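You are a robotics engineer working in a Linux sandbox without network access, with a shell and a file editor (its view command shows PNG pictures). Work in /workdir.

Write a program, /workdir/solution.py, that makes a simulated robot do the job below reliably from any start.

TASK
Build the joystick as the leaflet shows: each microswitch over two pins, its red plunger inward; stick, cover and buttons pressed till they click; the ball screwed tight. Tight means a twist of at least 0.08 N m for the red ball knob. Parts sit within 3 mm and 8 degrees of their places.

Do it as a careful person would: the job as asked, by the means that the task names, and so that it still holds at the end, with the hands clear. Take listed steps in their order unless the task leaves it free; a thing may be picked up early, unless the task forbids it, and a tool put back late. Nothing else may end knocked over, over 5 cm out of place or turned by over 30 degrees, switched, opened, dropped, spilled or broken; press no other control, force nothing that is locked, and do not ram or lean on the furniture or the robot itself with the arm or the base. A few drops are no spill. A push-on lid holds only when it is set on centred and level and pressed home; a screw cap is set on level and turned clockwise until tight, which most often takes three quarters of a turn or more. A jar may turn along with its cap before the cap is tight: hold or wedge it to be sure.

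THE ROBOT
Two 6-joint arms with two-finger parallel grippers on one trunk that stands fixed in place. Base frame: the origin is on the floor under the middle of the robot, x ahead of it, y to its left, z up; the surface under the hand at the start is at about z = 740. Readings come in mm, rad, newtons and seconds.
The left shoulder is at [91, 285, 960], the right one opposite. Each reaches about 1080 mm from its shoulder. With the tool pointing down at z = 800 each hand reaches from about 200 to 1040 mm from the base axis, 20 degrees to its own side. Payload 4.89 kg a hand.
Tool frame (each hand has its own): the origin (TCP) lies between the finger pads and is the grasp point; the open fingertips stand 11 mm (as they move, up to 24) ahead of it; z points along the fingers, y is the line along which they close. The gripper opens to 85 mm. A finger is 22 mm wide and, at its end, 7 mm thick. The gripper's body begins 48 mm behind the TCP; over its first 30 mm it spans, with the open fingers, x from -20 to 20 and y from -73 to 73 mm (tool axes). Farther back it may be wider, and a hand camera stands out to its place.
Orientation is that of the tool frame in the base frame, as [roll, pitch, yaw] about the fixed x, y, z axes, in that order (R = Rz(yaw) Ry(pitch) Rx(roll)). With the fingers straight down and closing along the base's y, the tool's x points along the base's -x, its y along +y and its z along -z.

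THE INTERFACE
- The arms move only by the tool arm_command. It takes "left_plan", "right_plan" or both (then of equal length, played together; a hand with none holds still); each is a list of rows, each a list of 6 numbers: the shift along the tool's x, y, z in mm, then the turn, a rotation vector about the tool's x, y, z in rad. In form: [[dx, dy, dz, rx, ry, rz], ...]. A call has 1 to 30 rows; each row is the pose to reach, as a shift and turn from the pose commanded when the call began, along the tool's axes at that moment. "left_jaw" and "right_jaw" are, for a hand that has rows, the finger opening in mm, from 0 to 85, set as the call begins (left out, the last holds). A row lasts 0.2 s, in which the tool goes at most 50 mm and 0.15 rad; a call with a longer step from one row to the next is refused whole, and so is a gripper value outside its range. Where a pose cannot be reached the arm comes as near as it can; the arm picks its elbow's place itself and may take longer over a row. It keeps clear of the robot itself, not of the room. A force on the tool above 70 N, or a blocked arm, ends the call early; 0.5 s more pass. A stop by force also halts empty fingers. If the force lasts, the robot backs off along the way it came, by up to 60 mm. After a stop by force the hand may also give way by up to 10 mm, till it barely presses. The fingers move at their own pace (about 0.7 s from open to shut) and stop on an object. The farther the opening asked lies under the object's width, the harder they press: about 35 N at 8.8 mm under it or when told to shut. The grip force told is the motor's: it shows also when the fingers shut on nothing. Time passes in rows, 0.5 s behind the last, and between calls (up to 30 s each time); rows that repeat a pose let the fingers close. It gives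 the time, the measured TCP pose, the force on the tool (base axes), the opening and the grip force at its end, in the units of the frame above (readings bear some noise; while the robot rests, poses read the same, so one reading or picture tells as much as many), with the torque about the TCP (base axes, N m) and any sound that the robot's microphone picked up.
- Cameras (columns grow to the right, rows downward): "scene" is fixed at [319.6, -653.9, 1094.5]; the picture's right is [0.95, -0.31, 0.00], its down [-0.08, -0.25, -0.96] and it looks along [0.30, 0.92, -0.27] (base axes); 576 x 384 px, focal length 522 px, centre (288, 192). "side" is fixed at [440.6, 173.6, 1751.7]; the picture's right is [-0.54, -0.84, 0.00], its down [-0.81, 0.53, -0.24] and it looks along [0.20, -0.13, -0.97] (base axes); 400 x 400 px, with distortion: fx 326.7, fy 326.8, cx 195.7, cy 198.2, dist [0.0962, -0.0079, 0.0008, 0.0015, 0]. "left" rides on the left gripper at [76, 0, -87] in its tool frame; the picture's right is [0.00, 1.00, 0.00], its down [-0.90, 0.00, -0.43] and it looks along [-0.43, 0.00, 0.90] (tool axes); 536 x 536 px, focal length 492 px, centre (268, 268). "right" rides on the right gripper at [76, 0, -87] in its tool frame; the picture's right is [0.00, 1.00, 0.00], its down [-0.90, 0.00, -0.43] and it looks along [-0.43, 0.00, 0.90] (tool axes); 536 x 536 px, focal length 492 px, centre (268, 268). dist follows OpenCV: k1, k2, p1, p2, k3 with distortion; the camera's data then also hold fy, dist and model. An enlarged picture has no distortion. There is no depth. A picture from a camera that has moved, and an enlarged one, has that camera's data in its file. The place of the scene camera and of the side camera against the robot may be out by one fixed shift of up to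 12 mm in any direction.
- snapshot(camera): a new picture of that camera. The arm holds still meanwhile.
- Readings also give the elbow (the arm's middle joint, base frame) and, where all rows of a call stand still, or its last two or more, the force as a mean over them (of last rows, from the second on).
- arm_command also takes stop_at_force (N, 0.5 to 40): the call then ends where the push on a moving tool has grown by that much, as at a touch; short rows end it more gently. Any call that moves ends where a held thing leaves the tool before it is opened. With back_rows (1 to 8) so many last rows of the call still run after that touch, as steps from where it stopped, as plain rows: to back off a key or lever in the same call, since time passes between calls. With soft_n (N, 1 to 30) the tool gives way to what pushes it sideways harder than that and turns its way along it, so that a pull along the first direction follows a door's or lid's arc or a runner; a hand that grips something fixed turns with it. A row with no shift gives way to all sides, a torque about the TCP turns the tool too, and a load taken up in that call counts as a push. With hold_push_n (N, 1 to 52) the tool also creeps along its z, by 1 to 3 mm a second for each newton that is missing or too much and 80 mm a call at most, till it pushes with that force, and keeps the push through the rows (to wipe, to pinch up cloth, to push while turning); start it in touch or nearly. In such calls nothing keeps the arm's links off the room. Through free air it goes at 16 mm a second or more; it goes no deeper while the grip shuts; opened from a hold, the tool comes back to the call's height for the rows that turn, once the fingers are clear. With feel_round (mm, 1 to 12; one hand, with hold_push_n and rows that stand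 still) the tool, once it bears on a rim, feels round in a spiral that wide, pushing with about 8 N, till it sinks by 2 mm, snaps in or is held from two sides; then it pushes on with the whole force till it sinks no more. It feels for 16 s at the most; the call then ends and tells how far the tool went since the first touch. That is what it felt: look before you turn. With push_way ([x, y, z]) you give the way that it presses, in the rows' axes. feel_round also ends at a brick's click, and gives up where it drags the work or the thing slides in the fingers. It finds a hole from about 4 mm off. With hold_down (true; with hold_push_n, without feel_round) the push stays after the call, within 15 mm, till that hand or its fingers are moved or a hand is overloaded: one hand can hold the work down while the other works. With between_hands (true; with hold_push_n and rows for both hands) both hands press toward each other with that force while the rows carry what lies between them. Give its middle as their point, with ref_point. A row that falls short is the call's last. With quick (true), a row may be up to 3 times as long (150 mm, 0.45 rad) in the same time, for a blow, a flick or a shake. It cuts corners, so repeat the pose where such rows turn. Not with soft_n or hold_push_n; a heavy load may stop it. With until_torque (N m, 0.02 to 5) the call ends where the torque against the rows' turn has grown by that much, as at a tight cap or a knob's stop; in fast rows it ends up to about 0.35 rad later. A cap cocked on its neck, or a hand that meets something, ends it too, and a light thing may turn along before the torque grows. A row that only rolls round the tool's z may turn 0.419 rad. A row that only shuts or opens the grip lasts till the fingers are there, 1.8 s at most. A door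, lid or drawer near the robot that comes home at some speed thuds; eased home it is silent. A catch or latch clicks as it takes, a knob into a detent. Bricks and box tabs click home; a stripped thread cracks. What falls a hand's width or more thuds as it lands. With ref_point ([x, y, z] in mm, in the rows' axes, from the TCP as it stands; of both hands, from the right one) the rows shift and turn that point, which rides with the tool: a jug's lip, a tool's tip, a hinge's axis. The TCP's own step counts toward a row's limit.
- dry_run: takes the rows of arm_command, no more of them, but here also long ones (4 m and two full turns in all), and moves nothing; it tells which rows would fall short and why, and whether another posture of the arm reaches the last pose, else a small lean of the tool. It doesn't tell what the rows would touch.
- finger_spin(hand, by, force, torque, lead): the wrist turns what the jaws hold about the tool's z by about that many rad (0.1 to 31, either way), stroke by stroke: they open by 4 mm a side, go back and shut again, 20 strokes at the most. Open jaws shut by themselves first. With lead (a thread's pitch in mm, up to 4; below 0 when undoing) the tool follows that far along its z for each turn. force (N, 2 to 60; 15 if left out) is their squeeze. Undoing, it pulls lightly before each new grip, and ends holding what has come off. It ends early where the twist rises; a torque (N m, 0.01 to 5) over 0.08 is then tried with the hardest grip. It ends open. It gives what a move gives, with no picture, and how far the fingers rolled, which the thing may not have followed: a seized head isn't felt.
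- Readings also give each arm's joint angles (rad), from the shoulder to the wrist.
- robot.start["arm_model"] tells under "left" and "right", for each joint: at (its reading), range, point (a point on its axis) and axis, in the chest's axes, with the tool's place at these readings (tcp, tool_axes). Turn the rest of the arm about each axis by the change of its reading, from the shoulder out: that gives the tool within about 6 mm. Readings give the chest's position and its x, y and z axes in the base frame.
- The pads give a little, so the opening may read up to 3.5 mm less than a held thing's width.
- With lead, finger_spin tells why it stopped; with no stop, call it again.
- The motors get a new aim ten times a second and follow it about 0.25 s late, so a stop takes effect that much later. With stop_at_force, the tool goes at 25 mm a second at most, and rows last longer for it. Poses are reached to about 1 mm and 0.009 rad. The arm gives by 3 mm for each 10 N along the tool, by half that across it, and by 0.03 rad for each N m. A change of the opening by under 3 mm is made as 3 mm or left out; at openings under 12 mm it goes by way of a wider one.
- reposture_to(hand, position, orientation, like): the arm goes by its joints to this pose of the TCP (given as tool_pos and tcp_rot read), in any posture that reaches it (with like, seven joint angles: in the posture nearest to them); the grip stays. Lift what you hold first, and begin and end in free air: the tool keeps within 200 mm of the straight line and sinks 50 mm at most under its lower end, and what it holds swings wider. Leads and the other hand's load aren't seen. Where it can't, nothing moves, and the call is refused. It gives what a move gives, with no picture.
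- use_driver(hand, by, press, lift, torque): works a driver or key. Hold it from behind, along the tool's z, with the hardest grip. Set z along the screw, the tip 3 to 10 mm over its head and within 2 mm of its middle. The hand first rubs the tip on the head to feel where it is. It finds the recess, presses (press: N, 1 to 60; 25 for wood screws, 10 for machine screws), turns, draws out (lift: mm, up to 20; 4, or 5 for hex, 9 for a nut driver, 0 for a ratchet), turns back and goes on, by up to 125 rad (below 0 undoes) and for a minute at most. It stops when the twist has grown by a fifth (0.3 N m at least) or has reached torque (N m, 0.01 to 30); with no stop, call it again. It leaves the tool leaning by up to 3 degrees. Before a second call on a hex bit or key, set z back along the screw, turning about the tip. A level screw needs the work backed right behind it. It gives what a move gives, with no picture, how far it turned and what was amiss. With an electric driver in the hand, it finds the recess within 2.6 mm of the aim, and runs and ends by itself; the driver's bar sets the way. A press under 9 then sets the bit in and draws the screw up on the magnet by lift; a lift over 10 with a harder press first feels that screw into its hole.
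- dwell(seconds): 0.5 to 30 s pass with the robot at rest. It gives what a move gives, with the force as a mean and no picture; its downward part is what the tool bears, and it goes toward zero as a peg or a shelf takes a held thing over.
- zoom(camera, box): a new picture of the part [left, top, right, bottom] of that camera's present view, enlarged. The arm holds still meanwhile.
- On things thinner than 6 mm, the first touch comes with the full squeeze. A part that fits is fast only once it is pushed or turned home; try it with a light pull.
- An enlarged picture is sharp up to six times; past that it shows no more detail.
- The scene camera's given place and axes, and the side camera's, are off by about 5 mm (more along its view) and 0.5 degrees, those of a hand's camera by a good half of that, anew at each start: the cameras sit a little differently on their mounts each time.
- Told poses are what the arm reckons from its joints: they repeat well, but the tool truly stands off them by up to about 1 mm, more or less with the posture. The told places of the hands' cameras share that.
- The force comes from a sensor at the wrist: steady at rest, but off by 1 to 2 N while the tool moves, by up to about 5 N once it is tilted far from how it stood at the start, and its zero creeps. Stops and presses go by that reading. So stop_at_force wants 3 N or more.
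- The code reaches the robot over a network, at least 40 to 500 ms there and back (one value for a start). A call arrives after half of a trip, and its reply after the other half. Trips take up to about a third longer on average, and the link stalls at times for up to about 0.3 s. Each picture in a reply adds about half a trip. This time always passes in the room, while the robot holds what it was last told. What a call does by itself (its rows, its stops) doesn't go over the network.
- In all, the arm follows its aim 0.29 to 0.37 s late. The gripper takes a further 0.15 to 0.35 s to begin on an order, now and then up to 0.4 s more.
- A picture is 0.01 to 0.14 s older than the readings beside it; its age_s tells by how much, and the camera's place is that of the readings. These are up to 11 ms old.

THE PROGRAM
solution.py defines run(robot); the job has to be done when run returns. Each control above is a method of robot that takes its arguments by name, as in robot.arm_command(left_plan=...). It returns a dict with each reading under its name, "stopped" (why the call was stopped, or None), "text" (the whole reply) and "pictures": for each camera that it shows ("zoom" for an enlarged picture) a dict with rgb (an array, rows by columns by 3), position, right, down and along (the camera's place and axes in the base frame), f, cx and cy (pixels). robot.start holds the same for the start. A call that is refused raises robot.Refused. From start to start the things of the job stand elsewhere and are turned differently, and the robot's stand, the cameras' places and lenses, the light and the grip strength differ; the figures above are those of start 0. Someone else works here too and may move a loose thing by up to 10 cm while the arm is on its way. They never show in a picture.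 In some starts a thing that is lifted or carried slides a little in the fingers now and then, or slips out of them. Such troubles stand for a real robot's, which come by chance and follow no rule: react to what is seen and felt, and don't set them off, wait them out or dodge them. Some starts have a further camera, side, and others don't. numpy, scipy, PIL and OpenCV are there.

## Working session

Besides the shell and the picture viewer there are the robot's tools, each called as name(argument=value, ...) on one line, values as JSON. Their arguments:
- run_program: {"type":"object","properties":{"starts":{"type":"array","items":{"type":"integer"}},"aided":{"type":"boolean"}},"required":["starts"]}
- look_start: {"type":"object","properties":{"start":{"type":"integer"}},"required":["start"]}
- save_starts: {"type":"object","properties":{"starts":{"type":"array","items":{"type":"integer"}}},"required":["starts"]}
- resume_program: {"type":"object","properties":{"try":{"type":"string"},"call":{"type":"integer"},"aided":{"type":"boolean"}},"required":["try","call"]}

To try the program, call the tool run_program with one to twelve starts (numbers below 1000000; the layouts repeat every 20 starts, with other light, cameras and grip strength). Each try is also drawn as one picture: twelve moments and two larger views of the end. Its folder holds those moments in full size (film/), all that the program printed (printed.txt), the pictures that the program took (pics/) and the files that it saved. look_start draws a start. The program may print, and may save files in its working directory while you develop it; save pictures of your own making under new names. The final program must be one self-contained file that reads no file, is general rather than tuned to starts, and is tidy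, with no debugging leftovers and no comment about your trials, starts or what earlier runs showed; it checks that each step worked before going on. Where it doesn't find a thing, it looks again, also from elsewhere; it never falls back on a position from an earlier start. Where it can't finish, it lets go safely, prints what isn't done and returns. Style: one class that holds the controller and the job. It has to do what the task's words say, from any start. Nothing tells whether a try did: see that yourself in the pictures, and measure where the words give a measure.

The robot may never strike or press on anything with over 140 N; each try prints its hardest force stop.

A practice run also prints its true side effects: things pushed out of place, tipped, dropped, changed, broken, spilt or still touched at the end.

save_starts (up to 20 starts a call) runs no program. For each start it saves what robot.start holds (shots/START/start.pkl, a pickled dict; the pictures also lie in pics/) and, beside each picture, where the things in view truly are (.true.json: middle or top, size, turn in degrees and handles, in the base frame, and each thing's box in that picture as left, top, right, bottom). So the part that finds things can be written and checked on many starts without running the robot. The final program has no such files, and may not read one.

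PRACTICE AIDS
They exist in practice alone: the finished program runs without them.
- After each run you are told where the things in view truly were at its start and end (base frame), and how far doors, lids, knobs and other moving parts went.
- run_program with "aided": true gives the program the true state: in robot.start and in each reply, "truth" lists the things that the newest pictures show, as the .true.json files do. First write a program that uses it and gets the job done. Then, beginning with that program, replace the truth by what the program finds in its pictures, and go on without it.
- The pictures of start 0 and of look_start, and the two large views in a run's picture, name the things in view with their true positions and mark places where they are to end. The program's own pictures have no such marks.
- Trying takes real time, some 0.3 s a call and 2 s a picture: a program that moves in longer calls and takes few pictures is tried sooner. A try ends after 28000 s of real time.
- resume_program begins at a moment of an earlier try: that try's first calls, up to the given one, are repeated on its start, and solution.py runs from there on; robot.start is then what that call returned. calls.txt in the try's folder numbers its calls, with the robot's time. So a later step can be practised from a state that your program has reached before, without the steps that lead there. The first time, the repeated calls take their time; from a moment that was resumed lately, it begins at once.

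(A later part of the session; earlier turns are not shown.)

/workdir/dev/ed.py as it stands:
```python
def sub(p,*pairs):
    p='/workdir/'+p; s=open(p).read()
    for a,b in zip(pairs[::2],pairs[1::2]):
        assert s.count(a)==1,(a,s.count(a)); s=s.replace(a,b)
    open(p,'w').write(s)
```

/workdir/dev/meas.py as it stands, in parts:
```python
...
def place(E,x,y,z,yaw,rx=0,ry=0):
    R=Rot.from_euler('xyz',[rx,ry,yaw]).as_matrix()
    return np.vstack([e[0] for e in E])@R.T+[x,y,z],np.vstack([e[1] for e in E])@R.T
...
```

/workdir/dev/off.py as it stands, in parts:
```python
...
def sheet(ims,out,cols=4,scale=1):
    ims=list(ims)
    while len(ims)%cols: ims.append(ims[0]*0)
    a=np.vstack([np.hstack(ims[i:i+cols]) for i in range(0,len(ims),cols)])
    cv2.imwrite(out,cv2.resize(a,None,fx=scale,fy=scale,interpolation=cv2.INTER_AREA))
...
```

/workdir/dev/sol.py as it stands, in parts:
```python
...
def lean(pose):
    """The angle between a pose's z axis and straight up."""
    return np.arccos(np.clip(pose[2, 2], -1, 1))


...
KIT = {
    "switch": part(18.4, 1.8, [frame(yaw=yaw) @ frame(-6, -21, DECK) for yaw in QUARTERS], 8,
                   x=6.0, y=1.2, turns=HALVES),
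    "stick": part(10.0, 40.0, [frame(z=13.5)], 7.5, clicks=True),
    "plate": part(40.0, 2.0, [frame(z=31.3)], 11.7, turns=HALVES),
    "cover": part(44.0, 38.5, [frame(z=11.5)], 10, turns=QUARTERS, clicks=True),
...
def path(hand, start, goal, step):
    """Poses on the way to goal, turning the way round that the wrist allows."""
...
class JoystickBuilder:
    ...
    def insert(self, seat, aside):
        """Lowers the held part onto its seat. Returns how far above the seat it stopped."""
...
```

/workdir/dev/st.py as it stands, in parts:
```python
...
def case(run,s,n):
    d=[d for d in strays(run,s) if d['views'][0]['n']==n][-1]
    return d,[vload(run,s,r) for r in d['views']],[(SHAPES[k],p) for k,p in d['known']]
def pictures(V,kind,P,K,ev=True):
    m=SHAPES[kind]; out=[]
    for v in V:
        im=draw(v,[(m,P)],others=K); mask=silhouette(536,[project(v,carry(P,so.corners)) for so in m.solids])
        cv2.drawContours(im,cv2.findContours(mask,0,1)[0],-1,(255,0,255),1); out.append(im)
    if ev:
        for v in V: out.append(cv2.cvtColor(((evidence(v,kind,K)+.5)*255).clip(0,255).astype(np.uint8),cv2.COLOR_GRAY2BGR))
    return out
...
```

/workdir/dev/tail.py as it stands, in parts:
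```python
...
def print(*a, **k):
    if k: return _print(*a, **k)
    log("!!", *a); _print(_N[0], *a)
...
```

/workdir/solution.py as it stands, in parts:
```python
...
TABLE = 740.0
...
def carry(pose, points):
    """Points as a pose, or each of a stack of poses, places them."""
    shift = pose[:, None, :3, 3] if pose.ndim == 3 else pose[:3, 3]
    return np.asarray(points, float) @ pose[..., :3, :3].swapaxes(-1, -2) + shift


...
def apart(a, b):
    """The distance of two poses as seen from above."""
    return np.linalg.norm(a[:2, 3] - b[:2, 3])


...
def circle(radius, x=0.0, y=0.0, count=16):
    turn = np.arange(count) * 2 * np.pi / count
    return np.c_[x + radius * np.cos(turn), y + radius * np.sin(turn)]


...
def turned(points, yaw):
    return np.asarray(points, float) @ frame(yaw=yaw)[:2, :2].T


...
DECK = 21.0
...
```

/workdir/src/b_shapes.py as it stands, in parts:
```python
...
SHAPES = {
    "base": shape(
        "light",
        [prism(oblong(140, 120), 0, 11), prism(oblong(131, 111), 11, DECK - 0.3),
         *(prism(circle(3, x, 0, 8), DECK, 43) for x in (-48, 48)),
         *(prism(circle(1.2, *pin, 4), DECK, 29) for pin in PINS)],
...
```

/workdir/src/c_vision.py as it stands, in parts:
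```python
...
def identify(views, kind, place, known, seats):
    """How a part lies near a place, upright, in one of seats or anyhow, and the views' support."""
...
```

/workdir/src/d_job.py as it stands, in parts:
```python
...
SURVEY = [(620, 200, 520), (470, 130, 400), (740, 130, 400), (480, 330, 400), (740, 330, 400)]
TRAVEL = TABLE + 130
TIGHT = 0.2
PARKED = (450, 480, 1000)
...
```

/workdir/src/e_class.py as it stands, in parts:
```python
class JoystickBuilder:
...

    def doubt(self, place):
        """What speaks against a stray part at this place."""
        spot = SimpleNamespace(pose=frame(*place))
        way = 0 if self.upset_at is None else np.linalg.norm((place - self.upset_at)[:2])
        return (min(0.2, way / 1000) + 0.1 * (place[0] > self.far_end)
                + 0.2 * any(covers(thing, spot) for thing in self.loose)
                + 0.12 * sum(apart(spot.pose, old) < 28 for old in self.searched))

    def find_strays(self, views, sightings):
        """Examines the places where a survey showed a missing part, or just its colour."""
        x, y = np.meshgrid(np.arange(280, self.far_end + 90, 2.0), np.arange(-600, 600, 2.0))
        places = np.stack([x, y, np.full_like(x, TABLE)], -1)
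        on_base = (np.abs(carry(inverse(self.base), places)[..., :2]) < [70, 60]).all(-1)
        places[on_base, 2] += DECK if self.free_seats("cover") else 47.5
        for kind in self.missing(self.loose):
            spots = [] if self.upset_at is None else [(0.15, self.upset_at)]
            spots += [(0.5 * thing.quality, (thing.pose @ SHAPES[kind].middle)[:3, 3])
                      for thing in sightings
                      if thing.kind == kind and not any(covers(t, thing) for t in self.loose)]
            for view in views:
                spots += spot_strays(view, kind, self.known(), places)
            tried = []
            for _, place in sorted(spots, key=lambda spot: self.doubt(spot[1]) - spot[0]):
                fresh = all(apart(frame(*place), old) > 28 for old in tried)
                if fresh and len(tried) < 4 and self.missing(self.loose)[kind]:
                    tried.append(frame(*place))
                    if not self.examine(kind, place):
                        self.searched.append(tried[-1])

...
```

```bash
cd /workdir; sed -n 331,722p src/e_class.py
```

```text
        rooms = grip_rooms(thing.kind, thing.pose, self.obstacles(but=thing))
        plans = []
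        for grip, room in zip(KIT[thing.kind].grips, rooms):
            for hand in SIDE:
                cost = (2 * max(0, 12 - room) + HOPELESS * (room < 2.5) + 2 * (hand != self.hand)
                        + reach_cost(hand, thing.pose @ grip)
                        + self.choose_seat(hand, thing.kind, grip)[0])
                plans.append(SimpleNamespace(thing=thing, hand=hand, grip=grip, room=room,
                                             cost=cost))
        return min(plans, key=lambda plan: plan.cost)

    def surroundings(self, thing):
        """Points on all that is near a part, and where the leaflet may lean beyond the kit."""
        points = self.obstacles(but=thing)
        points = points[np.linalg.norm(points - thing.pose[:3, 3], axis=1) < 220]
        across, up = patch(400, 260, 20, thing.pose[1, 3], 130).T
        foot = max(self.far_end, carry(thing.pose, SHAPES[thing.kind].skin)[:, 0].max() + 10)
        return np.r_[points, np.c_[foot + 0.35 * up, across, TABLE + up]]

    def plan_lift(self, thing):
        """The hand and grip with which a part that lies anyhow is best moved, if there are any."""
        points, skin = self.surroundings(thing), SHAPES[thing.kind].skin
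        best, least = None, HOPELESS
        for cost, width, grip in rank_grips(thing, self.known(but=thing)):
            if cost > least:
                break
            if clearance(hand_boxes(width + 1), grip, skin) < -0.3:
                continue
            tool = thing.pose @ grip
            for spare in (12, 6):
                room = clearance(hand_boxes(width + spare), tool, points)
                for hand in SIDE:
                    total = (cost + 2 * max(0, 4 - room) + HOPELESS * (room < 0.7) - spare / 4
                             + 0.4 * reach_cost(hand, tool) + 3 + 2 * (hand != self.hand))
                    if total < least:
                        least = total
                        best = SimpleNamespace(hand=hand, grip=grip, width=width, spare=spare)
        return best

    def plan_drag(self, thing):
        """The hand, its pose on top of a low part and a way to drag that free, if there are any."""
        model, points = SHAPES[thing.kind], self.surroundings(thing)
        skin, middle = carry(thing.pose, model.skin), (thing.pose @ model.middle)[:3, 3]
        if thing.kind == "ball" or np.ptp(skin[:, 2]) > 40:
            return None
        hand, tree, ways = hand_for(middle), KDTree(points), []
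        for yaw in heading(thing.pose) + ROUND:
            for length in np.arange(5, 130, 5):
                way = length * frame(yaw=yaw)[:3, 0]
                if overlap((skin + way)[None], self.known(but=thing))[0] > 2:
                    break
                space = min(30, tree.query(skin + way)[0].min())
                inside = cv2.pointPolygonTest(self.ground, (middle + way)[:2].tolist(), True)
                if space > 16 and length > 15:
                    ways.append((0.08 * length - space - 0.2 * min(0, inside), way))
        top = skin[np.linalg.norm((skin - middle)[:, :2], axis=1) < 25, 2].max() + fingertip(0)
        starts = [frame(*middle[:2], top, yaw) @ FINGERS_DOWN @ frame(y=aside)
                  for aside in (0, -4, 4) for yaw in ROUND]
        starts.sort(key=lambda start: reach_cost(hand, start) + apart(start, frame(*middle)))
        for _, way in sorted(ways, key=lambda option: option[0])[:150]:
            if stands(thing) and max(grip_rooms(thing.kind, frame(*way) @ thing.pose, points)) < 7:
                continue
            for start in starts:
                if all(clearance(hand_boxes(0), frame(*way * share) @ start, points) > 2
                       for share in np.linspace(0, 1, 9)):
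                    return SimpleNamespace(hand=hand, start=start, way=way)
        return None

    def grasp(self, thing, grip, width):
        """Goes from just before a part onto it, and shuts the fingers."""
        goal, opening = thing.pose @ grip, self.gap()
        way = (self.aim[self.hand] - goal)[2, 3] / goal[2, 2]
        self.line_up(goal @ frame(z=way), 0.7)
        start = self.aim[self.hand]
        self.move(start @ frame(z=-way), 3.0, stop_at_force=6.0)
        if (inverse(self.tool()) @ goal)[2, 3] < 2.5:
            self.set_jaw(width - 10)
            if abs(self.gap() - width) < 1 + 0.06 * width:
                in_hand = inverse(self.tool()) @ thing.pose
                in_hand[1, 3] = inverse(grip)[1, 3]
                self.held = SimpleNamespace(kind=thing.kind, pose=in_hand, width=self.gap())
                return
            self.set_jaw(opening)
        self.move(start, 10)
        raise self.upset(f"the fingers missed the {thing.kind}")

    def pick(self, plan):
        """Finds an upright part again from above and from close by, and takes it."""
        thing, grip, kind = plan.thing, plan.grip, plan.thing.kind
        spec, model = KIT[kind], SHAPES[kind]
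        self.forget(thing)
        self.use(plan.hand)
        self.travel(at_height(thing.pose @ grip, TRAVEL), jaw=max(50, spec.width + 12))
        seen = best_things(spot_things(self.look(), [kind], thing.pose[:2, 3], 12), {kind: 1}, 0.4)
        if not seen:
            raise RuntimeError(f"the {kind} is not where it was")
        thing.pose = min(like_seats(kind, at_height(seen[0].pose, TABLE)),
                         key=lambda same: abs(heading(inverse(thing.pose) @ same)))

        above = raised(thing.pose @ grip, model.height - spec.tip + 8)
        self.move(at_height(above, TRAVEL), jaw=spec.width + 12)
        self.move(above, 25, rest=2)
        view = self.look(carry(thing.pose, [0, 0, model.height / 2]), 2.2 * model.radius + 30)
        pose, support = fit_standing(view, kind, thing.pose, 0.8, 0.02)
        if support < 0.6:
            raise RuntimeError(f"the {kind} is not where it was")
        thing.pose = at_height(pose, TABLE)
        self.grasp(thing, grip, spec.width)

    def check_hold(self):
        held = self.held
        if self.gap() < held.width - 5:
            self.held = None
            raise self.upset(f"the {held.kind} slipped out")

    def carry_to(self, goal):
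        """Carries the held part over goal, no higher than hand and load need to clear all."""
        points = self.obstacles()
        bodies = [box_corners(box) for box in hand_boxes(self.gap())]
        bodies.append(carry(self.held.pose, SHAPES[self.held.kind].hull))
        height = TABLE
        for pose in path(self.hand, at_height(self.tool(), 0), at_height(goal, 0), 10):
            for body in (carry(pose, body) for body in bodies):
                middle = (body.min(0) + body.max(0))[:2] / 2
                radius = np.linalg.norm(body[:, :2] - middle, axis=1).max() + 30
                under = points[np.linalg.norm(points[:, :2] - middle, axis=1) < radius]
                height = max(height, under[:, 2].max(initial=TABLE) + 10 - body[:, 2].min())
        self.rise(height, step=20)
        self.check_hold()
        arrived = self.move(at_height(goal, self.aim[self.hand][2, 3]), rest=2)
        self.check_hold()
        if not arrived:
            raise self.upset("the arm was stopped on its way")

    def measure_hold(self, view):
        """Brings the held part's place in the hand up to date. Returns whether it was seen."""
        model, pose = SHAPES[self.held.kind], view.tool @ self.held.pose
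        pads = view.tool @ frame(z=fingertip(view.gap) - 4)
        twist = 0.03 if model.period else 0
        fits = []
        for spread in ([1, 0.4, 1, 0.006, 0.02, twist], [3, 0.4, 3, 0.006, 0.12, 2 * twist]):
            fits.append(fit_edges(view, [(model, pose)], pads, spread, held=True))
            if fits[-1][1] > 0.8:
                break
        motion, support = best_fit(fits)
        if support > 0.5:
            self.held.pose = inverse(view.tool) @ motion @ pose
        return support > 0.5 and abs(view.gap - self.held.width) < 0.8 + 0.03 * view.gap

    def let_go(self, spare=8):
        """Opens the fingers a little and draws them off the part."""
        held, self.held = self.held, None
        self.set_jaw(held.width + spare)
        back = max(0, depth_in_hand(held.kind, held.pose, held.width)) + 10
        self.move(self.aim[self.hand] @ frame(z=-back), 6)

    def free_place(self, pitch, height):
        """A pose at which the tool, so pitched, sets its load on a free place among the kit."""
        hand, model, points = self.hand, SHAPES[self.held.kind], self.obstacles()
        places = patch(700, 900, 12, 600, 0)
        inside = [cv2.pointPolygonTest(self.ground, place.tolist(), False) > 0 for place in places]
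        places = places[inside]
        space = KDTree(points[:, :2]).query(places)[0] - model.radius
        spots = np.c_[places, np.full(len(places), TABLE + 1)]
        space[overlap(spots[:, None], self.known()) > 0] = -100
        # The tool leans to its own side, where the arm keeps clear of itself and the leaflet.
        turn = SIDE[hand] * np.copysign(np.pi / 2, pitch)
        options = []
        for index in np.argsort(-space)[:300]:
            goal = frame(*places[index])
            for _ in range(2):
                goal = frame(yaw=mid_yaw(hand, goal) + turn) @ FINGERS_DOWN @ frame(pitch=pitch)
                load = (goal @ self.held.pose @ model.middle)[:2, 3]
                goal = frame(*(places[index] - load), TABLE + height) @ goal
            room = clearance(hand_boxes(self.gap() + 8), goal, points)
            way = apart(frame(*places[index]), self.tool() @ self.held.pose @ model.middle)
            merit = (min(space[index], 70) + 5 * min(room, 15) - 0.1 * way - 40 * (way < 50)
                     - 0.3 * max(0, goal[0, 3] + 160 - self.far_end) - 3 * reach_cost(hand, goal))
            options.append((merit, goal))
        return max(options, key=lambda option: option[0])[1]

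    def put_down(self):
        """Sets the held part on the table, as nearly upright as the hand can turn it."""
        held = self.held
        _, pitch, height = plan_release(held.kind, held.pose[None], held.width)
        goal = self.free_place(pitch[0], height[0])
        self.carry_to(goal)
        if self.lower(goal[2, 3] + 6, 4.0) < 1.5:
            self.lower(goal[2, 3] - 4, 1.0, 3.0)
        self.upset_at = (self.tool() @ held.pose @ SHAPES[held.kind].middle)[:3, 3]
        self.let_go()

    def lift_out(self, thing):
        """Sets a part that lies anyhow on a free place. Returns whether there was room to."""
        plan = self.plan_lift(thing)
        if plan is None:
            return False
        self.forget(thing)
        self.use(plan.hand)
        goal = thing.pose @ plan.grip
        back = max(10, depth_in_hand(thing.kind, inverse(plan.grip), plan.width)) + 15
        high = max(back, (goal[2, 3] - TRAVEL) / goal[2, 2])
        self.travel(goal @ frame(z=-high), jaw=plan.width + plan.spare)
        self.move(goal @ frame(z=-back), 20, rest=2)
        self.grasp(thing, plan.grip, plan.width)
        self.put_down()
        return True

    def drag_out(self, thing):
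        """Drags a part into the open under the shut fingertips. Returns whether there was a way."""
        plan = self.plan_drag(thing)
        if plan is None:
            return False
        self.forget(thing)
        self.use(plan.hand)
        self.travel(at_height(plan.start, TRAVEL), jaw=0)
        self.move(raised(plan.start, 15), 20, rest=2)
        self.line_up(plan.start, 0.7)
        self.upset_at = (thing.pose @ SHAPES[thing.kind].middle)[:3, 3]
        if 0.5 < self.lower(plan.start[2, 3] - 8, 1.5, 3.0) < 13:
            self.move(frame(*plan.way) @ self.aim[plan.hand], 3, hold_push_n=4.0)
            self.aim[plan.hand] = self.tool()
            self.upset_at += (self.tool() - plan.start)[:3, 3]
        self.rise(step=10)
        return True

    def shift(self, thing):
        """Gets a part that lies anyhow into the open; or else a neighbour that hems it in."""
        near = [t for t in self.loose if t.kind in KIT and apart(t.pose, thing.pose) < 110]
        for other in sorted(near, key=lambda t: apart(t.pose, thing.pose)):
            if (stands(other) and self.drag_out(other) or self.lift_out(other)
                    or self.drag_out(other)):
                if not self.examine(other.kind, self.upset_at):
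                    raise RuntimeError(f"the {other.kind} is not where it was put")
                return
        raise RuntimeError(f"there is no room to grip the {thing.kind}")

    def fetch(self, kind):
        """Takes a loose part of this kind, after making room round it if there is none."""
        for _ in range(4):
            self.tidy()
            plans = [self.plan_pick(thing) for thing in self.loose if thing.kind == kind]
            if not plans:
                raise RuntimeError(f"no {kind} is to be seen")
            plan = min(plans, key=lambda plan: plan.cost)
            if plan.room >= 2.5:
                return self.pick(plan)
            self.shift(plan.thing)
        raise RuntimeError(f"there is no room to grip the {kind}")

    def tidy(self):
        """Stands every loose part upright on the table."""
        for _ in range(8):
            strays = [thing for thing in self.loose if thing.kind in KIT and not stands(thing)]
            if not strays:
                self.upset_at, self.searched = None, []
                return
            self.shift(max(strays, key=lambda thing: thing.pose[2, 3]))
        raise RuntimeError("a part does not stay upright")

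    # ------------------------------------------------------------ building in

    def hover(self, seat):
        """Carries the held part over its seat, and measures both it and the base there."""
        kind, model = self.held.kind, SHAPES[self.held.kind]
        goal = self.base @ seat @ inverse(self.held.pose)
        if kind == "cover":
            goal = goal @ frame(-65)
        self.carry_to(goal)
        close = view = self.look()
        if kind not in ("cover", "plate"):
            middle = carry(view.tool @ self.held.pose, [0, 0, model.height / 2])
            close = self.look(middle, 2 * model.radius + 0.5 * model.height + 20)
        if not self.measure_hold(close):
            raise RuntimeError(f"the {kind} does not sit well in the fingers")
        if not self.locate_base(view, others=[(model, view.tool @ self.held.pose)]):
            raise RuntimeError("the base is not where it was")

    def insert(self, seat, aside):
        """Lowers the held part onto its seat. Returns how far above the seat it stopped."""
        goal = self.base @ seat @ inverse(self.held.pose) @ frame(*aside)
        self.line_up(goal, 1.0)
        self.lower(goal[2, 3] + KIT[self.held.kind].lead_in + 2, 4.0)
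        self.line_up(goal, 0.45)
        self.check_hold()
        return self.lower(goal[2, 3] - 1, 1.5) - 1

    def press_home(self):
        """Pushes the held part down, harder each time, until it clicks."""
        for force in (20, 27, 34):
            if not self.fastened:
                self.follow({self.hand: [self.aim[self.hand]] * 10}, hold_push_n=force)
                self.aim[self.hand] = raised(self.tool(), -0.45 * self.force()[2])
        self.move(at_height(self.aim[self.hand], self.tool()[2, 3]), 3)
        return self.fastened

    def screw_tight(self):
        """Spins the ball down its thread, then tightens it and measures the twist."""
        hand = self.hand
        for _ in range(6):
            self.call("finger_spin", hand=hand, by=25.0, force=25, torque=0.06, lead=1.0)
            self.aim[hand] = self.tool()
            if not self.reading["stopped"]:
                continue
            self.set_jaw(0)
            start, rest = self.aim[hand], self.reading[hand + "_ft_torque"][2]
            self.follow({hand: [start @ frame(yaw=0.02 * row) for row in range(1, 31)]},
                        until_torque=TIGHT)
            twist = self.reading[hand + "_ft_torque"][2] - rest
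            if twist > 0.6 * TIGHT:
                return True
        return False

    def check_seated(self, kind, seat):
        """Looks whether a part that was let go sits in its place."""
        model = SHAPES[kind]
        self.rise(TRAVEL + 25 * (kind == "ball"), rest=2, jaw=60)
        view = self.look()
        self.built.append((kind, seat))
        seen = self.locate_base(view)
        self.built.pop()
        pose = self.base @ seat
        spread = [0.7, 0.7, 1.0, 0.01, 0.01, 0.02 if model.period else 0]
        motion, support = fit_edges(view, [(model, pose)], pose, spread, self.assembly())
        found = motion @ pose
        if not seen or support < 0.5 or apart(found, pose) > 2.5 or abs(found - pose)[2, 3] > 4:
            raise self.upset(f"the {kind} does not sit in its place")
        self.built.append((kind, seat))

    def build_in(self, kind):
        spec = KIT[kind]
        self.fetch(kind)
        _, seat = self.choose_seat(self.hand, kind, inverse(self.held.pose))
        self.fastened = False
        for aside in TRIES:
            self.hover(seat)
            short = self.insert(seat, aside)
            if spec.clicks:
                home = -3 < short < spec.lead_in and self.press_home()
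            else:
                home = short < (spec.lead_in - 3 if kind == "ball" else 1.5)
            if home:
                break
        else:
            raise RuntimeError(f"the {kind} does not go in")
        if kind == "ball":
            self.fastened = self.screw_tight()
        self.let_go(3 if kind == "switch" else 8)
        if kind == "ball" and not self.fastened:
            raise self.upset("the ball does not come tight")
        self.check_seated(kind, seat)

    # ------------------------------------------------------------ the job

    def to_do(self):
        """The parts that are still to be built in, in the leaflet's order."""
        return [kind for kind in KIT for _ in self.free_seats(kind)]

    def take_stock(self, mishaps):
        """Frees the hand and finds everything anew."""
        if self.held:
            self.put_down()
        views, sightings = self.survey(wary=self.upset_at is not None or mishaps > 1)
        if mishaps:
            self.find_strays(views, sightings)

    def build(self):
        """Works step by step, and gives up when one step keeps going wrong."""
        uncalibrated, mishaps = list(SIDE), 0
        while self.to_do() and mishaps < 7:
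            try:
                if mishaps or self.base is None:
                    self.take_stock(mishaps)
                if uncalibrated:
                    self.calibrate(uncalibrated[0])
                    del uncalibrated[0]
                elif self.to_do():
                    self.build_in(self.to_do()[0])
                mishaps = 0
            except (RuntimeError, self.robot.Refused) as mishap:
                print(f"Mishap: {mishap}.")
                mishaps += 1
        with suppress(RuntimeError, self.robot.Refused):
            if self.held:
                self.put_down()
        self.rise(TRAVEL + 80)
        if self.to_do():
            print("Not built in:", ", ".join(self.to_do()))


def run(robot):
    JoystickBuilder(robot).build()
```

```bash
cd /workdir/dev; cat sv.py; cat st.py; ls ../runs/021_start49 | head -60; grep -n "STRAY\|SURVEY" ../runs/021_start49/log.txt | head -20
```

```text
"""sv.py RUN START INDEX [x y]: replays the stray spots of a survey"""
from st import *
def grid(S,K):
    base=K[0][1]; x,y=np.meshgrid(np.arange(280,S['far_end']+90,2.),np.arange(-600,600,2.)); pl=np.stack([x,y,np.full_like(x,740)],-1)
    on=(np.abs(carry(inverse(base),pl)[...,:2])<[70,60]).all(-1); pl[on,2]+=47.5 if any(m is SHAPES['cover'] and apart(p,base)<3 for m,p in K) else 21
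    return pl
def spots(run,s,i,draw_it=False):
    S=pickle.load(open(f'/workdir/runs/{run}_start{s}/surveys.pkl','rb'))[i]; K=[(SHAPES[k],p) for k,p in S['known']]; pl=grid(S,K); kind=S['missing'][0]; out=[]; ims=[]
    for r in S['views']:
        v=vload(run,s,r); sp=spot_strays(v,kind,K,pl); out+=sp
        if draw_it:
            e=evidence(v,kind,K); im=(v.rgb[...,::-1]*.75).astype(np.uint8).copy(); im[...,1]=np.clip(im[...,1]+200*np.maximum(e,0),0,255)
            for a,p in sp: cv2.circle(im,tuple(project(v,p).astype(int).tolist()),int(4+a*22),(0,0,255),2)
            ims.append(im)
    if ims: sheet(ims,'/tmp/m.png',5,.55)
    keep=[]
    for a,p in sorted(out,key=lambda s:-s[0]):
        if all(np.linalg.norm((p-q)[:2])>28 for _,q in keep): keep.append((a,p))
    return kind,keep
if __name__=='__main__':
    if len(sys.argv)>3:
        kind,keep=spots(sys.argv[1],sys.argv[2],int(sys.argv[3]),True); print(kind,[(round(float(a),2),*p[:2].astype(int).tolist()) for a,p in keep[:7]])
    else:
        for f in sorted(glob.glob(f'/workdir/runs/{sys.argv[1]}_start*/surveys.pkl')):
            s=f.split('start')[1].split('/')[0]; last=None
            for i,S in enumerate(pickle.load(open(f,'rb'))):
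                key=(S['missing'],len(S['known']))
                if S['missing'] and key!=last:
                    kind,keep=spots(sys.argv[1],s,i); n=S['views'][-1]['n']
                    hit=[d for d in strays(sys.argv[1],s) if n<d['views'][0]['n']<n+45 and d['kind']==kind and d['sup']>.7]
                    c=(hit[0]['P']@SHAPES[kind].middle)[:2,3] if hit else np.zeros(2); r=next((j for j,(a,p) in enumerate(keep) if np.linalg.norm(p[:2]-c)<40),None)
                    print(s,i,kind,c.round(),'rank',r,[(round(float(a),2),*p[:2].astype(int).tolist()) for a,p in keep[:4]],len(keep))
                last=key
"""st.py RUN START n [n..] : replays fit_stray calls (env FIT=1 refits, TH thorough) and draws them"""
from off import *
import sys,os
def strays(run,s): return pickle.load(open(f'/workdir/runs/{run}_start{s}/strays.pkl','rb'))
def vload(run,s,r):
    pic=dict(rgb=cv2.imread(f'/workdir/runs/{run}_start{s}/v{r["n"]:03d}.png')[...,::-1].copy(),f=r['f'],cx=r['centre'][0]+.5,cy=r['centre'][1]+.5)
    return make_view(pic,r['tool'],inverse(r['tool'])@r['camera'],r['gap'],r['wood'])
def case(run,s,n):
    d=[d for d in strays(run,s) if d['views'][0]['n']==n][-1]
    return d,[vload(run,s,r) for r in d['views']],[(SHAPES[k],p) for k,p in d['known']]
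def pictures(V,kind,P,K,ev=True):
    m=SHAPES[kind]; out=[]
    for v in V:
        im=draw(v,[(m,P)],others=K); mask=silhouette(536,[project(v,carry(P,so.corners)) for so in m.solids])
        cv2.drawContours(im,cv2.findContours(mask,0,1)[0],-1,(255,0,255),1); out.append(im)
    if ev:
        for v in V: out.append(cv2.cvtColor(((evidence(v,kind,K)+.5)*255).clip(0,255).astype(np.uint8),cv2.COLOR_GRAY2BGR))
    return out
if __name__=='__main__':
    run,s=sys.argv[1:3]; ims=[]
    for n in sys.argv[3:]:
        d,V,K=case(run,s,int(n)); P,sup=d['P'],d['sup']
        if os.environ.get('FIT'): P,sup=identify(V,d['kind'],d['place'],K,d.get('seats',[K[0][1]@s for s in KIT[d['kind']].seats]))
        print(n,d['kind'],d['place'].round(),carry(P,[0,0,SHAPES[d['kind']].height/2]).round(1),round(np.degrees(lean(P))),round(sup,2))
        ims+=pictures(V,d['kind'],P,K,not os.environ.get('NOEV'))
    sheet(ims,'/tmp/m.png',3 if len(ims)<10 else 6,0.7 if len(ims)<10 else 0.5)
calls.txt
film
film.png
fits.pkl
log.txt
pics
printed.txt
solution.py
strays.pkl
surveys.pkl
v002.png
v003.png
v006.png
v008.png
v010.png
v013.png
v015.png
v017.png
v019.png
v022.png
v027.png
v028.png
v035.png
v037.png
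v040.png
v048.png
v049.png
v056.png
v059.png
v062.png
v068.png
v069.png
v075.png
v077.png
v080.png
v085.png
v086.png
v093.png
v095.png
v098.png
v107.png
v108.png
v110.png
v111.png
v113.png
v114.png
v116.png
v117.png
v119.png
v120.png
v123.png
v125.png
v127.png
v129.png
v131.png
v133.png
v135.png
v137.png
v139.png
v141.png
2:SURVEY base [536.73  70.2 ] -90 [('washer', [615.0, -163.0], 1.0), ('holder', [562.0, -71.0], 1.0), ('cover', [435.0, 257.0], 0.95), ('switch', [640.0, -29.0], 0.87), ('switch', [448.0, -140.0], 0.8), ('stick', [641.0, 198.0], 0.8), ('plate', [651.0, 107.0], 0.79), ('ball', [461.0, -48.0], 0.79), ('button', [417.0, 85.0], 0.76), ('switch', [436.0, -243.0], 0.74), ('switch', [369.0, 136.0], 0.67), ('pack', [526.0, -300.0], 0.63), ('button', [693.0, -38.0], 0.54)] views 2 missing {}
144:SURVEY base [535.13  72.6 ] -90 [('washer', [617.0, -158.0], 1.0), ('holder', [563.0, -65.0], 1.0), ('plate', [649.0, 106.0], 0.99), ('cover', [435.0, 255.0], 0.94), ('ball', [460.0, -47.0], 0.87), ('button', [416.0, 85.0], 0.75), ('pack', [524.0, -296.0], 0.67)] views 10 missing {'stick': 1, 'button': 1}
149:STRAY 123 stick [688. -34. 754.] 52s -> [708.9 -36.7 766. ] lean 54 sup 0.23
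153:STRAY 129 stick [ 812. -376.  754.] 40s -> [ 829.  -401.1  746.3] lean 96 sup 0.00
157:STRAY 135 stick [810. -80. 754.] 33s -> [826.3 -52.9 748.5] lean 97 sup 0.00
161:STRAY 141 stick [ 812. -418.  754.] 30s -> [ 826.9 -451.7  747.3] lean 95 sup 0.00
166:STRAY 148 button [535.  70. 760.] 45s -> [573.5  24.3 777. ] lean 154 sup 0.38
170:STRAY 154 button [574.  23. 774.] 48s -> [521.8  64.6 782.7] lean 73 sup 0.13
175:STRAY 161 button [695. -32. 757.] 5s -> [694.8 -31.5 754.7] lean 0 sup 0.95
183:SURVEY base [535.52  72.21] -90 [('washer', [617.0, -157.0], 1.0), ('holder', [564.0, -65.0], 1.0), ('plate', [649.0, 106.0], 0.93), ('cover', [435.0, 256.0], 0.92), ('ball', [460.0, -47.0], 0.84), ('button', [695.0, -31.0], 0.77), ('button', [415.0, 85.0], 0.73), ('pack', [524.0, -296.0], 0.69)] views 10 missing {'stick': 1}
188:STRAY 183 stick [ 812. -376.  754.] 31s -> [ 829.7 -400.9  748.2] lean 93 sup 0.00
192:STRAY 189 stick [812. -80. 754.] 28s -> [826.6 -53.1 747.9] lean 96 sup 0.00
196:STRAY 195 stick [ 662. -470.  754.] 29s -> [ 696.9 -520.6  753. ] lean 107 sup 0.00
201:STRAY 202 stick [802. 250. 754.] 27s -> [806.3 231.2 751.3] lean 105 sup 0.00
209:SURVEY base [535.02  72.51] -90 [('washer', [617.0, -157.0], 1.0), ('holder', [564.0, -64.0], 1.0), ('ball', [461.0, -47.0], 1.0), ('plate', [648.0, 106.0], 0.98), ('cover', [434.0, 256.0], 0.96), ('button', [694.0, -32.0], 0.75), ('button', [415.0, 85.0], 0.74), ('pack', [524.0, -296.0], 0.67)] views 10 missing {'stick': 1}
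214:STRAY 224 stick [810. -80. 754.] 21s -> [827.1 -53.2 749. ] lean 97 sup 0.00
218:STRAY 230 stick [ 812. -376.  754.] 23s -> [ 826.9 -400.4  746.2] lean 96 sup 0.00
222:STRAY 236 stick [ 664. -470.  754.] 22s -> [ 695.4 -519.8  753.8] lean 109 sup 0.00
227:STRAY 243 stick [802. 250. 754.] 24s -> [805.1 229.5 752.3] lean 106 sup 0.00
235:SURVEY base [535.12  72.64] -90 [('washer', [617.0, -157.0], 1.0), ('ball', [461.0, -47.0], 1.0), ('holder', [564.0, -65.0], 1.0), ('plate', [649.0, 106.0], 0.99), ('cover', [435.0, 256.0], 0.94), ('button', [695.0, -32.0], 0.75), ('button', [415.0, 85.0], 0.74), ('pack', [526.0, -296.0], 0.67)] views 10 missing {'stick': 1}
```

```bash
cd /workdir/dev; cat tail.py 2>/dev/null | head -150; ls
```

```text
# ======== DEV
import time as _time, pickle as _pickle, traceback as _tb
_LOG = open("log.txt", "w"); _N = [0]; _T0 = _time.time(); _REC = []; _SEEN = set(); _STRAY = []
np.set_printoptions(suppress=True, precision=2, linewidth=200)
_SURVEYS = []
def _vrec(v): return dict(n=v.n, tool=v.tool, camera=v.camera, f=v.f, centre=v.centre, gap=v.gap, wood=v.wood)
def log(*a):
    print(*a, file=_LOG); _LOG.flush()
def _short(P):
    s = to_steps(P); return f"[{s[0]:.2f} {s[1]:.2f} {s[2]:.2f} | {s[3]:.3f} {s[4]:.3f} {s[5]:.3f}]"
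def _name(m): return next(k for k, v in SHAPES.items() if v is m)
_fit = fit_edges
_QUIET = [False]
def fit_edges(view, parts, pivot, spread, others=(), held=False, plain=False):
    M, s = _fit(view, parts, pivot, spread, others, held, plain)
    if not _QUIET[0] and not plain:
        log("   fit", view.n, _name(parts[0][0]), len(parts), "held" if held else "", _short(inverse(pivot) @ M @ pivot), f"sup {s:.2f}")
        _REC.append(dict(n=view.n, tool=view.tool, camera=view.camera, f=view.f, centre=view.centre, gap=view.gap, wood=view.wood,
                         parts=[(_name(m), p) for m, p in parts], pivot=pivot, spread=spread, others=[(_name(m), p) for m, p in others], held=held, M=M, sup=s))
    return M, s
_ls = least_squares
def least_squares(*a, **k):
    r = _ls(*a, **k); log("   calib", np.round(r.x, 4).tolist(), "max", np.abs(r.fun).max().round(2)); return r
class Dev(JoystickBuilder):
    pics = 0
    def call(self, control, **a):
        _N[0] += 1
        if _N[0] > 1300 or self.reading["time_s"] > 4500 or _time.time() - _T0 > 4200: raise SystemExit("budget")
        r = super().call(control, **a)
        if control in ("snapshot", "zoom"):
            p = next(iter(r["pictures"].values())); cv2.imwrite(f"v{_N[0]:03d}.png", p["rgb"][..., ::-1])
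            for t in r.get("truth") or []:
                key = (t["name"], tuple(t["centre"]), t.get("tilt"))
                if (t.get("tilt") or 0) > 3 and "leaflet" not in t["name"] and key not in _SEEN: _SEEN.add(key); log("   TILT", t["name"], t["centre"], t["tilt"])
            return r
        h = self.hand; R = self.reading
        opts = {k: v for k, v in a.items() if not k.endswith("_plan")}
        extra = [l for l in r["text"].split("\n") if not l.startswith(("left", "right", "chest", "time")) and l != R["stopped"]]
        e = (self.tool(h) - self.aim[h] @ from_steps(a.get(h + "_plan", [[0] * 6])[-1]))[:3, 3]
        log(_N[0], f"t{R['time_s']:.0f}", h[0], control[:3], len(a.get(h + "_plan", [])), opts or "", "pos", R[h + "_tool_pos"], f"y{np.degrees(heading(self.tool(h))):.0f}", f"tilt{180 - np.degrees(lean(self.tool(h))):.0f}", "err", e.round(1).tolist(),
            "F", R[h + "_wrist_force"], "Tz", R[h + "_ft_torque"][2], "gap", R[h + "_finger_gap"], (R["stopped"] or "").replace("the force on the tool changed by as much as was asked; the commanded pose now lies on the row's line, as far along as the tool got", "TOUCH"), extra or "")
        return r
    def look(self, *a, **k):
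        v = super().look(*a, **k); v.n = _N[0]; return v
    def survey(self, *a, **k):
        _QUIET[0] = True
        try: views, seen = super().survey(*a, **k)
        finally: _QUIET[0] = False
        log("SURVEY base", self.base[:2, 3], round(np.degrees(heading(self.base))), [(t.kind, t.pose[:2, 3].round().tolist(), round(float(t.quality), 2)) for t in self.loose], "views", len(views), "missing", dict(self.missing(self.loose)))
        _SURVEYS.append(dict(views=[_vrec(v) for v in views], known=[(_name(m), p) for m, p in self.known()], missing=list(self.missing(self.loose)), far_end=self.far_end, upset_at=self.upset_at)); _pickle.dump(_SURVEYS, open("surveys.pkl", "wb"))
        return views, seen
    def plan_lift(self, thing):
        p = super().plan_lift(thing)
        log("PLAN", thing.kind, f"lean {np.degrees(lean(thing.pose)):.0f}", p and (p.hand, p.width, p.spare, f"tilt {180 - np.degrees(lean(thing.pose @ p.grip)):.0f}"))
        return p
    def plan_drag(self, thing):
        t0 = _time.time(); r = super().plan_drag(thing); log("PLAN drag", thing.kind, r and (r.start[:3, 3].round(), r.way.round()), f"{_time.time() - t0:.0f}s"); return r
    def let_go(self, *a):
        if not a: log("RELEASE", self.held.kind, f"lean {np.degrees(lean(self.tool() @ self.held.pose)):.0f} tool {180 - np.degrees(lean(self.tool())):.0f}", self.tool()[:3, 3].round())
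        return super().let_go(*a)
_fs = identify
def identify(views, kind, place, known, seats):
    _QUIET[0] = True; t0 = _time.time()
    try: P, s = _fs(views, kind, place, known, seats)
    finally: _QUIET[0] = False
    log("STRAY", views[0].n, kind, np.round(place), f"{_time.time() - t0:.0f}s", "->", carry(P, [0, 0, SHAPES[kind].height / 2]).round(1), f"lean {np.degrees(lean(P)):.0f} sup {s:.2f}")
    _STRAY.append(dict(views=[dict(n=v.n, tool=v.tool, camera=v.camera, f=v.f, centre=v.centre, gap=v.gap, wood=v.wood) for v in views], kind=kind, place=place, seats=seats, known=[(_name(m), p) for m, p in known], P=P, sup=s))
    _pickle.dump(_STRAY, open("strays.pkl", "wb"))
    return P, s
def _wrap(name):
    f = getattr(JoystickBuilder, name)
    def g(self, *a, **k):
        log("--", name, [x for x in a if isinstance(x, (str, int, float))], f"wall {_time.time() - _T0:.0f}")
        r = f(self, *a, **k)
        if isinstance(r, (bool, float, np.floating, np.bool_)): log("   ->", name, round(float(r), 2))
        return r
    setattr(Dev, name, g)
_print = print
def print(*a, **k):
    if k: return _print(*a, **k)
    log("!!", *a); _print(_N[0], *a)
for _n in ("fetch", "insert", "put_down", "screw_tight", "calibrate", "check_seated", "shift"):
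    if hasattr(JoystickBuilder, _n): _wrap(_n)
_CLASS = [Dev]
def run(robot):
    b = _CLASS[0](robot)
    try: b.build()
    except BaseException:
        log(_tb.format_exc()); print(_tb.format_exc()[-400:])
    _pickle.dump(_REC, open("fits.pkl", "wb")); _pickle.dump(_STRAY, open("strays.pkl", "wb"))
    print("built", len(b.built), "calls", _N[0], "t", b.reading["time_s"], "wall", round(_time.time() - _T0), "MB", __import__("resource").getrusage(0).ru_maxrss // 1024)
base10.pkl
build.sh
col.py
cr.py
drops.py
ed.py
ev.py
ev.sh
g1.py
inject.py
lg.sh
lib0.py
m1.py
m2.py
m3.py
m4.py
m5.py
meas.py
mock.py
mont.py
off.py
p1.py
reg.py
rv.py
sol.py
st.py
sv.py
t1.py
t2.py
t3.py
t4.py
t5.py
t6.py
t7.py
t8.py
tail.py
tail_drag.py
tail_drop.py
```

```bash
cd /workdir/dev; export OMP_NUM_THREADS=1; cat > /tmp/a.py <<'E'
import sys; sys.path.insert(0,'/workdir/dev')
from st import *
import time
d,V,K=case('021','49',148)
t=time.time(); P,sup=identify(V,'stick',np.array([560,70,775.]),K,[K[0][1]@s for s in KIT['stick'].seats]); print(time.time()-t, (P@SHAPES['stick'].middle)[:3,3], np.degrees(lean(P)), sup)
sheet(pictures(V,'stick',P,K),'/tmp/m2.png',3,0.7)
E
python3 /tmp/a.py; python3 sv.py 021 49 2
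```

```text
7.209394454956055 [572.80333524  64.97698833 768.35682466] 96.01183564436269 0.8210546354464116
stick [(0.6, 812, -376), (0.58, 812, -80), (0.39, 802, 250), (0.38, 662, -470), (0.15, 610, -156), (0.15, 560, -68), (0.15, 306, -488)]
```

View /tmp/m2.png

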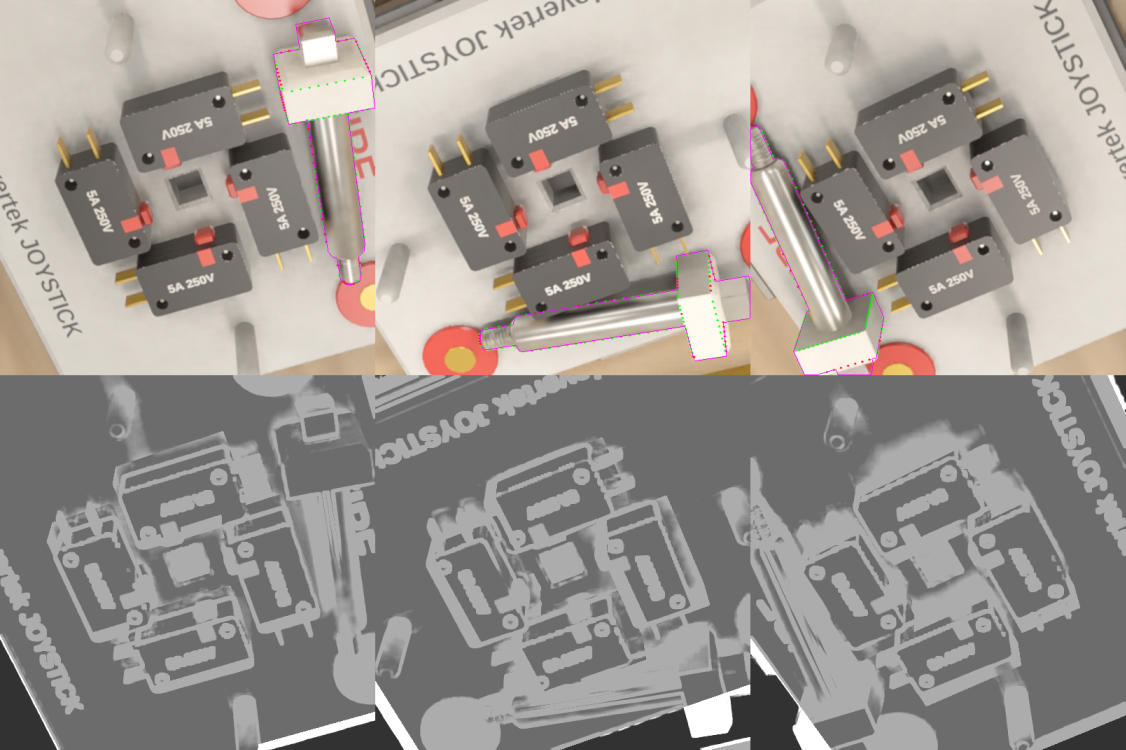

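```bash
cd /workdir; grep -n -B22 -A14 "washer does not sit" runs/021_start50/log.txt | cut -c1-260 | head -70
```

```text
355-322 t654 l arm 1 {'left_jaw': 30.0} pos [429.5, 58.4, 870.8] y-30 tilt0 err [-0.3, 1.6, 0.8] F [0.0, -0.8, 0.1] Tz 0.02 gap 29.6  
356-323 t656 l arm 6  pos [428.9, 57.8, 785.2] y-30 tilt0 err [-0.9, 1.0, 1.1] F [0.0, -0.1, 0.6] Tz 0.02 gap 29.6  
357-   fit 324 washer 1  [-0.20 0.02 0.12 | -0.000 -0.000 0.000] sup 1.00
358-325 t658 l arm 2  pos [429.6, 56.9, 785.3] y-30 tilt0 err [-0.8, 0.9, 1.2] F [-0.2, -0.2, 0.6] Tz 0.02 gap 29.6  
359-326 t660 l arm 6 {'stop_at_force': 6.0} pos [429.9, 56.8, 769.2] y-30 tilt0 err [-0.5, 0.8, 1.1] F [0.1, -0.8, 0.8] Tz 0.02 gap 29.6  
360-327 t661 l arm 1 {'left_jaw': 8.0} pos [429.6, 57.0, 769.3] y-30 tilt0 err [-0.8, 1.0, 1.2] F [0.2, -0.4, 1.6] Tz 0.02 gap 17.0  
361-328 t663 l arm 6  pos [429.2, 57.4, 869.9] y-30 tilt0 err [-1.2, 1.4, 0.6] F [0.0, -1.0, -0.3] Tz 0.0 gap 17.0  
362-329 t666 l arm 7  pos [614.3, 15.8, 869.4] y-31 tilt0 err [-0.6, 1.2, 0.1] F [-0.5, -0.1, 0.1] Tz 0.01 gap 17.0  
363-   fit 331 washer 1 held [-0.30 -0.13 -0.22 | 0.000 -0.005 0.000] sup 0.92
364-   fit 330 base 10  [-0.15 0.41 -0.39 | 0.000 0.000 0.000] sup 0.86
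365--- insert [] wall 581
366-332 t668 l arm 2  pos [614.3, 15.7, 869.4] y-31 tilt1 err [-0.9, 0.7, 0.1] F [-1.0, -0.2, 0.0] Tz 0.01 gap 17.0  
367-333 t669 l arm 2  pos [614.8, 15.1, 869.2] y-31 tilt1 err [-1.2, 0.7, -0.1] F [-0.8, 0.0, -0.1] Tz 0.02 gap 17.0  
368-334 t671 l arm 5 {'stop_at_force': 6.0} pos [615.2, 14.7, 851.1] y-31 tilt1 err [-0.8, 0.3, -0.1] F [0.0, 0.0, 0.6] Tz 0.01 gap 17.0  
369-335 t675 l arm 16 {'stop_at_force': 6.0} pos [615.0, 15.1, 829.1] y-31 tilt1 err [-1.0, 0.7, 0.9] F [0.0, -0.4, 1.8] Tz 0.02 gap 17.0  
370-   -> insert -0.09
371-336 t677 l arm 1 {'left_jaw': 25.0} pos [615.1, 15.0, 828.1] y-31 tilt1 err [-0.9, 0.6, -0.1] F [-0.5, -0.8, 0.3] Tz 0.02 gap 25.2  
372-337 t678 l arm 3  pos [614.8, 14.9, 845.5] y-31 tilt1 err [-1.4, 0.5, 0.1] F [-0.5, 0.1, -0.1] Tz -0.01 gap 25.2  
373--- check_seated ['washer'] wall 589
374-338 t680 l arm 3 {'left_jaw': 60.0} pos [614.9, 15.1, 869.7] y-31 tilt1 err [-1.3, 0.7, -0.3] F [-0.1, -0.2, 0.1] Tz -0.01 gap 60.3  
375-   fit 339 base 11  [0.19 -0.18 0.13 | 0.000 -0.000 -0.000] sup 0.76
376-   fit 339 washer 1  [-0.46 0.37 -0.02 | 0.006 0.000 -0.000] sup 0.49
377:!! Mishap: the washer does not sit in its place.
378-340 t684 l arm 11 {'left_jaw': 85.0, 'right_jaw': 85.0} pos [573.5, 199.2, 1146.9] y-0 tilt15 err [0.5, 0.9, 0.7] F [-0.2, -1.0, -0.1] Tz -0.03 gap 85.1  
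379-343 t690 r arm 7 {'left_jaw': 85.0, 'right_jaw': 85.0} pos [443.7, -129.3, 1025.7] y0 tilt15 err [-2.2, -0.8, 1.2] F [-0.9, -0.5, -0.3] Tz -0.05 gap 85.1  
380-346 t696 r arm 9 {'left_jaw': 85.0, 'right_jaw': 85.0} pos [714.1, -127.7, 1025.0] y0 tilt15 err [-1.8, 0.8, 0.5] F [-0.8, 0.2, -0.2] Tz -0.04 gap 85.1  
381-349 t703 r arm 11 {'left_jaw': 85.0, 'right_jaw': 85.0} pos [455.2, -329.2, 1024.3] y0 tilt15 err [-0.7, -0.7, -0.2] F [-1.0, 0.0, -0.2] Tz -0.03 gap 85.1  
382-352 t708 r arm 9 {'left_jaw': 85.0, 'right_jaw': 85.0} pos [715.1, -327.6, 1023.6] y0 tilt15 err [-0.8, 0.9, -0.9] F [-1.0, -0.2, -0.2] Tz -0.06 gap 85.1  
383-SURVEY base [615.71  15.52] -90 [('holder', [613.0, -113.0], 1.0), ('ball', [537.0, -265.0], 0.83), ('pack', [574.0, -344.0], 0.68)] views 10 missing {'washer': 1}
384-355 t714 r arm 10  pos [449.8, -480.1, 998.5] y0 tilt0 err [-0.2, -0.1, -1.5] F [0.2, 0.3, -0.3] Tz -0.03 gap 85.1  
385-356 t718 l arm 18 {'left_jaw': 85.0} pos [629.7, 53.6, 890.5] y-111 tilt0 err [-0.5, 0.2, 0.5] F [0.5, -0.5, 0.2] Tz 0.01 gap 85.1  
386-358 t722 l arm 13 {'left_jaw': 85.0} pos [578.9, 33.3, 890.3] y-25 tilt0 err [-0.8, 0.5, 0.3] F [0.0, 0.1, -0.2] Tz 0.01 gap 85.1  
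387-360 t726 l arm 13 {'left_jaw': 85.0} pos [596.1, -18.3, 890.5] y61 tilt0 err [-0.6, 0.7, 0.5] F [-0.5, 0.1, 0.1] Tz 0.01 gap 85.1  
388-STRAY 357 washer [616.  16. 793.] 11s -> [615.1  14.7 806. ] lean 0 sup 0.92
389--- fetch ['ball'] wall 650
390-362 t738 l arm 16  pos [450.9, 480.8, 1000.6] y-0 tilt0 err [0.9, 0.8, 0.6] F [-0.7, -1.1, -0.5] Tz 0.03 gap 85.1  
391-363 t740 r arm 9 {'right_jaw': 50.0} pos [535.4, -263.4, 870.2] y0 tilt0 err [-1.4, 1.2, 0.2] F [-0.3, -0.1, -0.4] Tz -0.01 gap 50.3  
```

```bash
cd /workdir; cat dev/ed.py; cat > /tmp/e.py <<'E'
import sys; sys.path.insert(0,'/workdir/dev')
from ed import sub
sub('src/e_class.py',
'''    def doubt(self, place):
        """What speaks against a stray part at this place."""
''','''    def doubt(self, kind, place):
        """What speaks against a stray part of this kind at this place."""
''',
'''                + 0.12 * sum(apart(spot.pose, old) < 28 for old in self.searched))
''','''                + 0.3 * sum(k == kind and apart(spot.pose, old) < 28 for k, old in self.searched))
''',
'''            spots = [] if self.upset_at is None else [(0.15, self.upset_at)]
''','''            spots = [] if self.upset_at is None else [(0.25, self.upset_at)]
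            # Steel hardly shows from afar on the light deck of the base.
            spots += [(0.1, place) for place in carry(self.base, DECK_PLACES) if kind == "stick"]
''',
'''key=lambda spot: self.doubt(spot[1]) - spot[0]):''','''key=lambda spot: self.doubt(kind, spot[1]) - spot[0]):''',
'''self.searched.append(tried[-1])''','''self.searched.append((kind, tried[-1]))''')
sub('src/d_job.py','''TRAVEL = TABLE + 130
''','''DECK_PLACES = np.c_[turned([40, 0], 0)[None].repeat(4, 0), np.full(4, DECK + 10)]
TRAVEL = TABLE + 130
''')
sub('src/d_job.py','''DECK_PLACES = np.c_[turned([40, 0], 0)[None].repeat(4, 0), np.full(4, DECK + 10)]
''','''DECK_PLACES = [(*at, DECK + 10) for at in circle(40, count=4)]
''')
E
python3 /tmp/e.py; dev/build.sh; awk 'length>100' solution.py; cd dev; OMP_NUM_THREADS=1 DROP=1 timeout 500 python3 mock.py 0 1 2 3 2>&1 | tail -12
```

```text
def sub(p,*pairs):
    p='/workdir/'+p; s=open(p).read()
    for a,b in zip(pairs[::2],pairs[1::2]):
        assert s.count(a)==1,(a,s.count(a)); s=s.replace(a,b)
    open(p,'w').write(s)
Mishap: the switch slipped out.
   take switch right lean 180 w 16.0 tilt 15 -> tilt 72 lean 93 drop 0 [ 455. -107.] head -97
   take switch right lean 90 w 16.0 tilt 30 -> tilt 30 lean 30 drop 0 [ 479. -153.] head 90
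Mishap: the cover slipped out.
Mishap: the button slipped out.
   take button left lean 81 w 27.6 tilt 28 -> tilt 72 lean 8 drop 0 [490. 248.] head 118
Mishap: the button slipped out.
Mishap: the washer slipped out.
   take washer left lean 180 w 38.0 tilt 40 -> tilt 72 lean 68 drop 0 [502. 261.] head 119
Mishap: the washer slipped out.
   take washer left lean 180 w 38.0 tilt 40 -> tilt 72 lean 68 drop 0 [623. 261.] head 114
3 11 598 33.4
```

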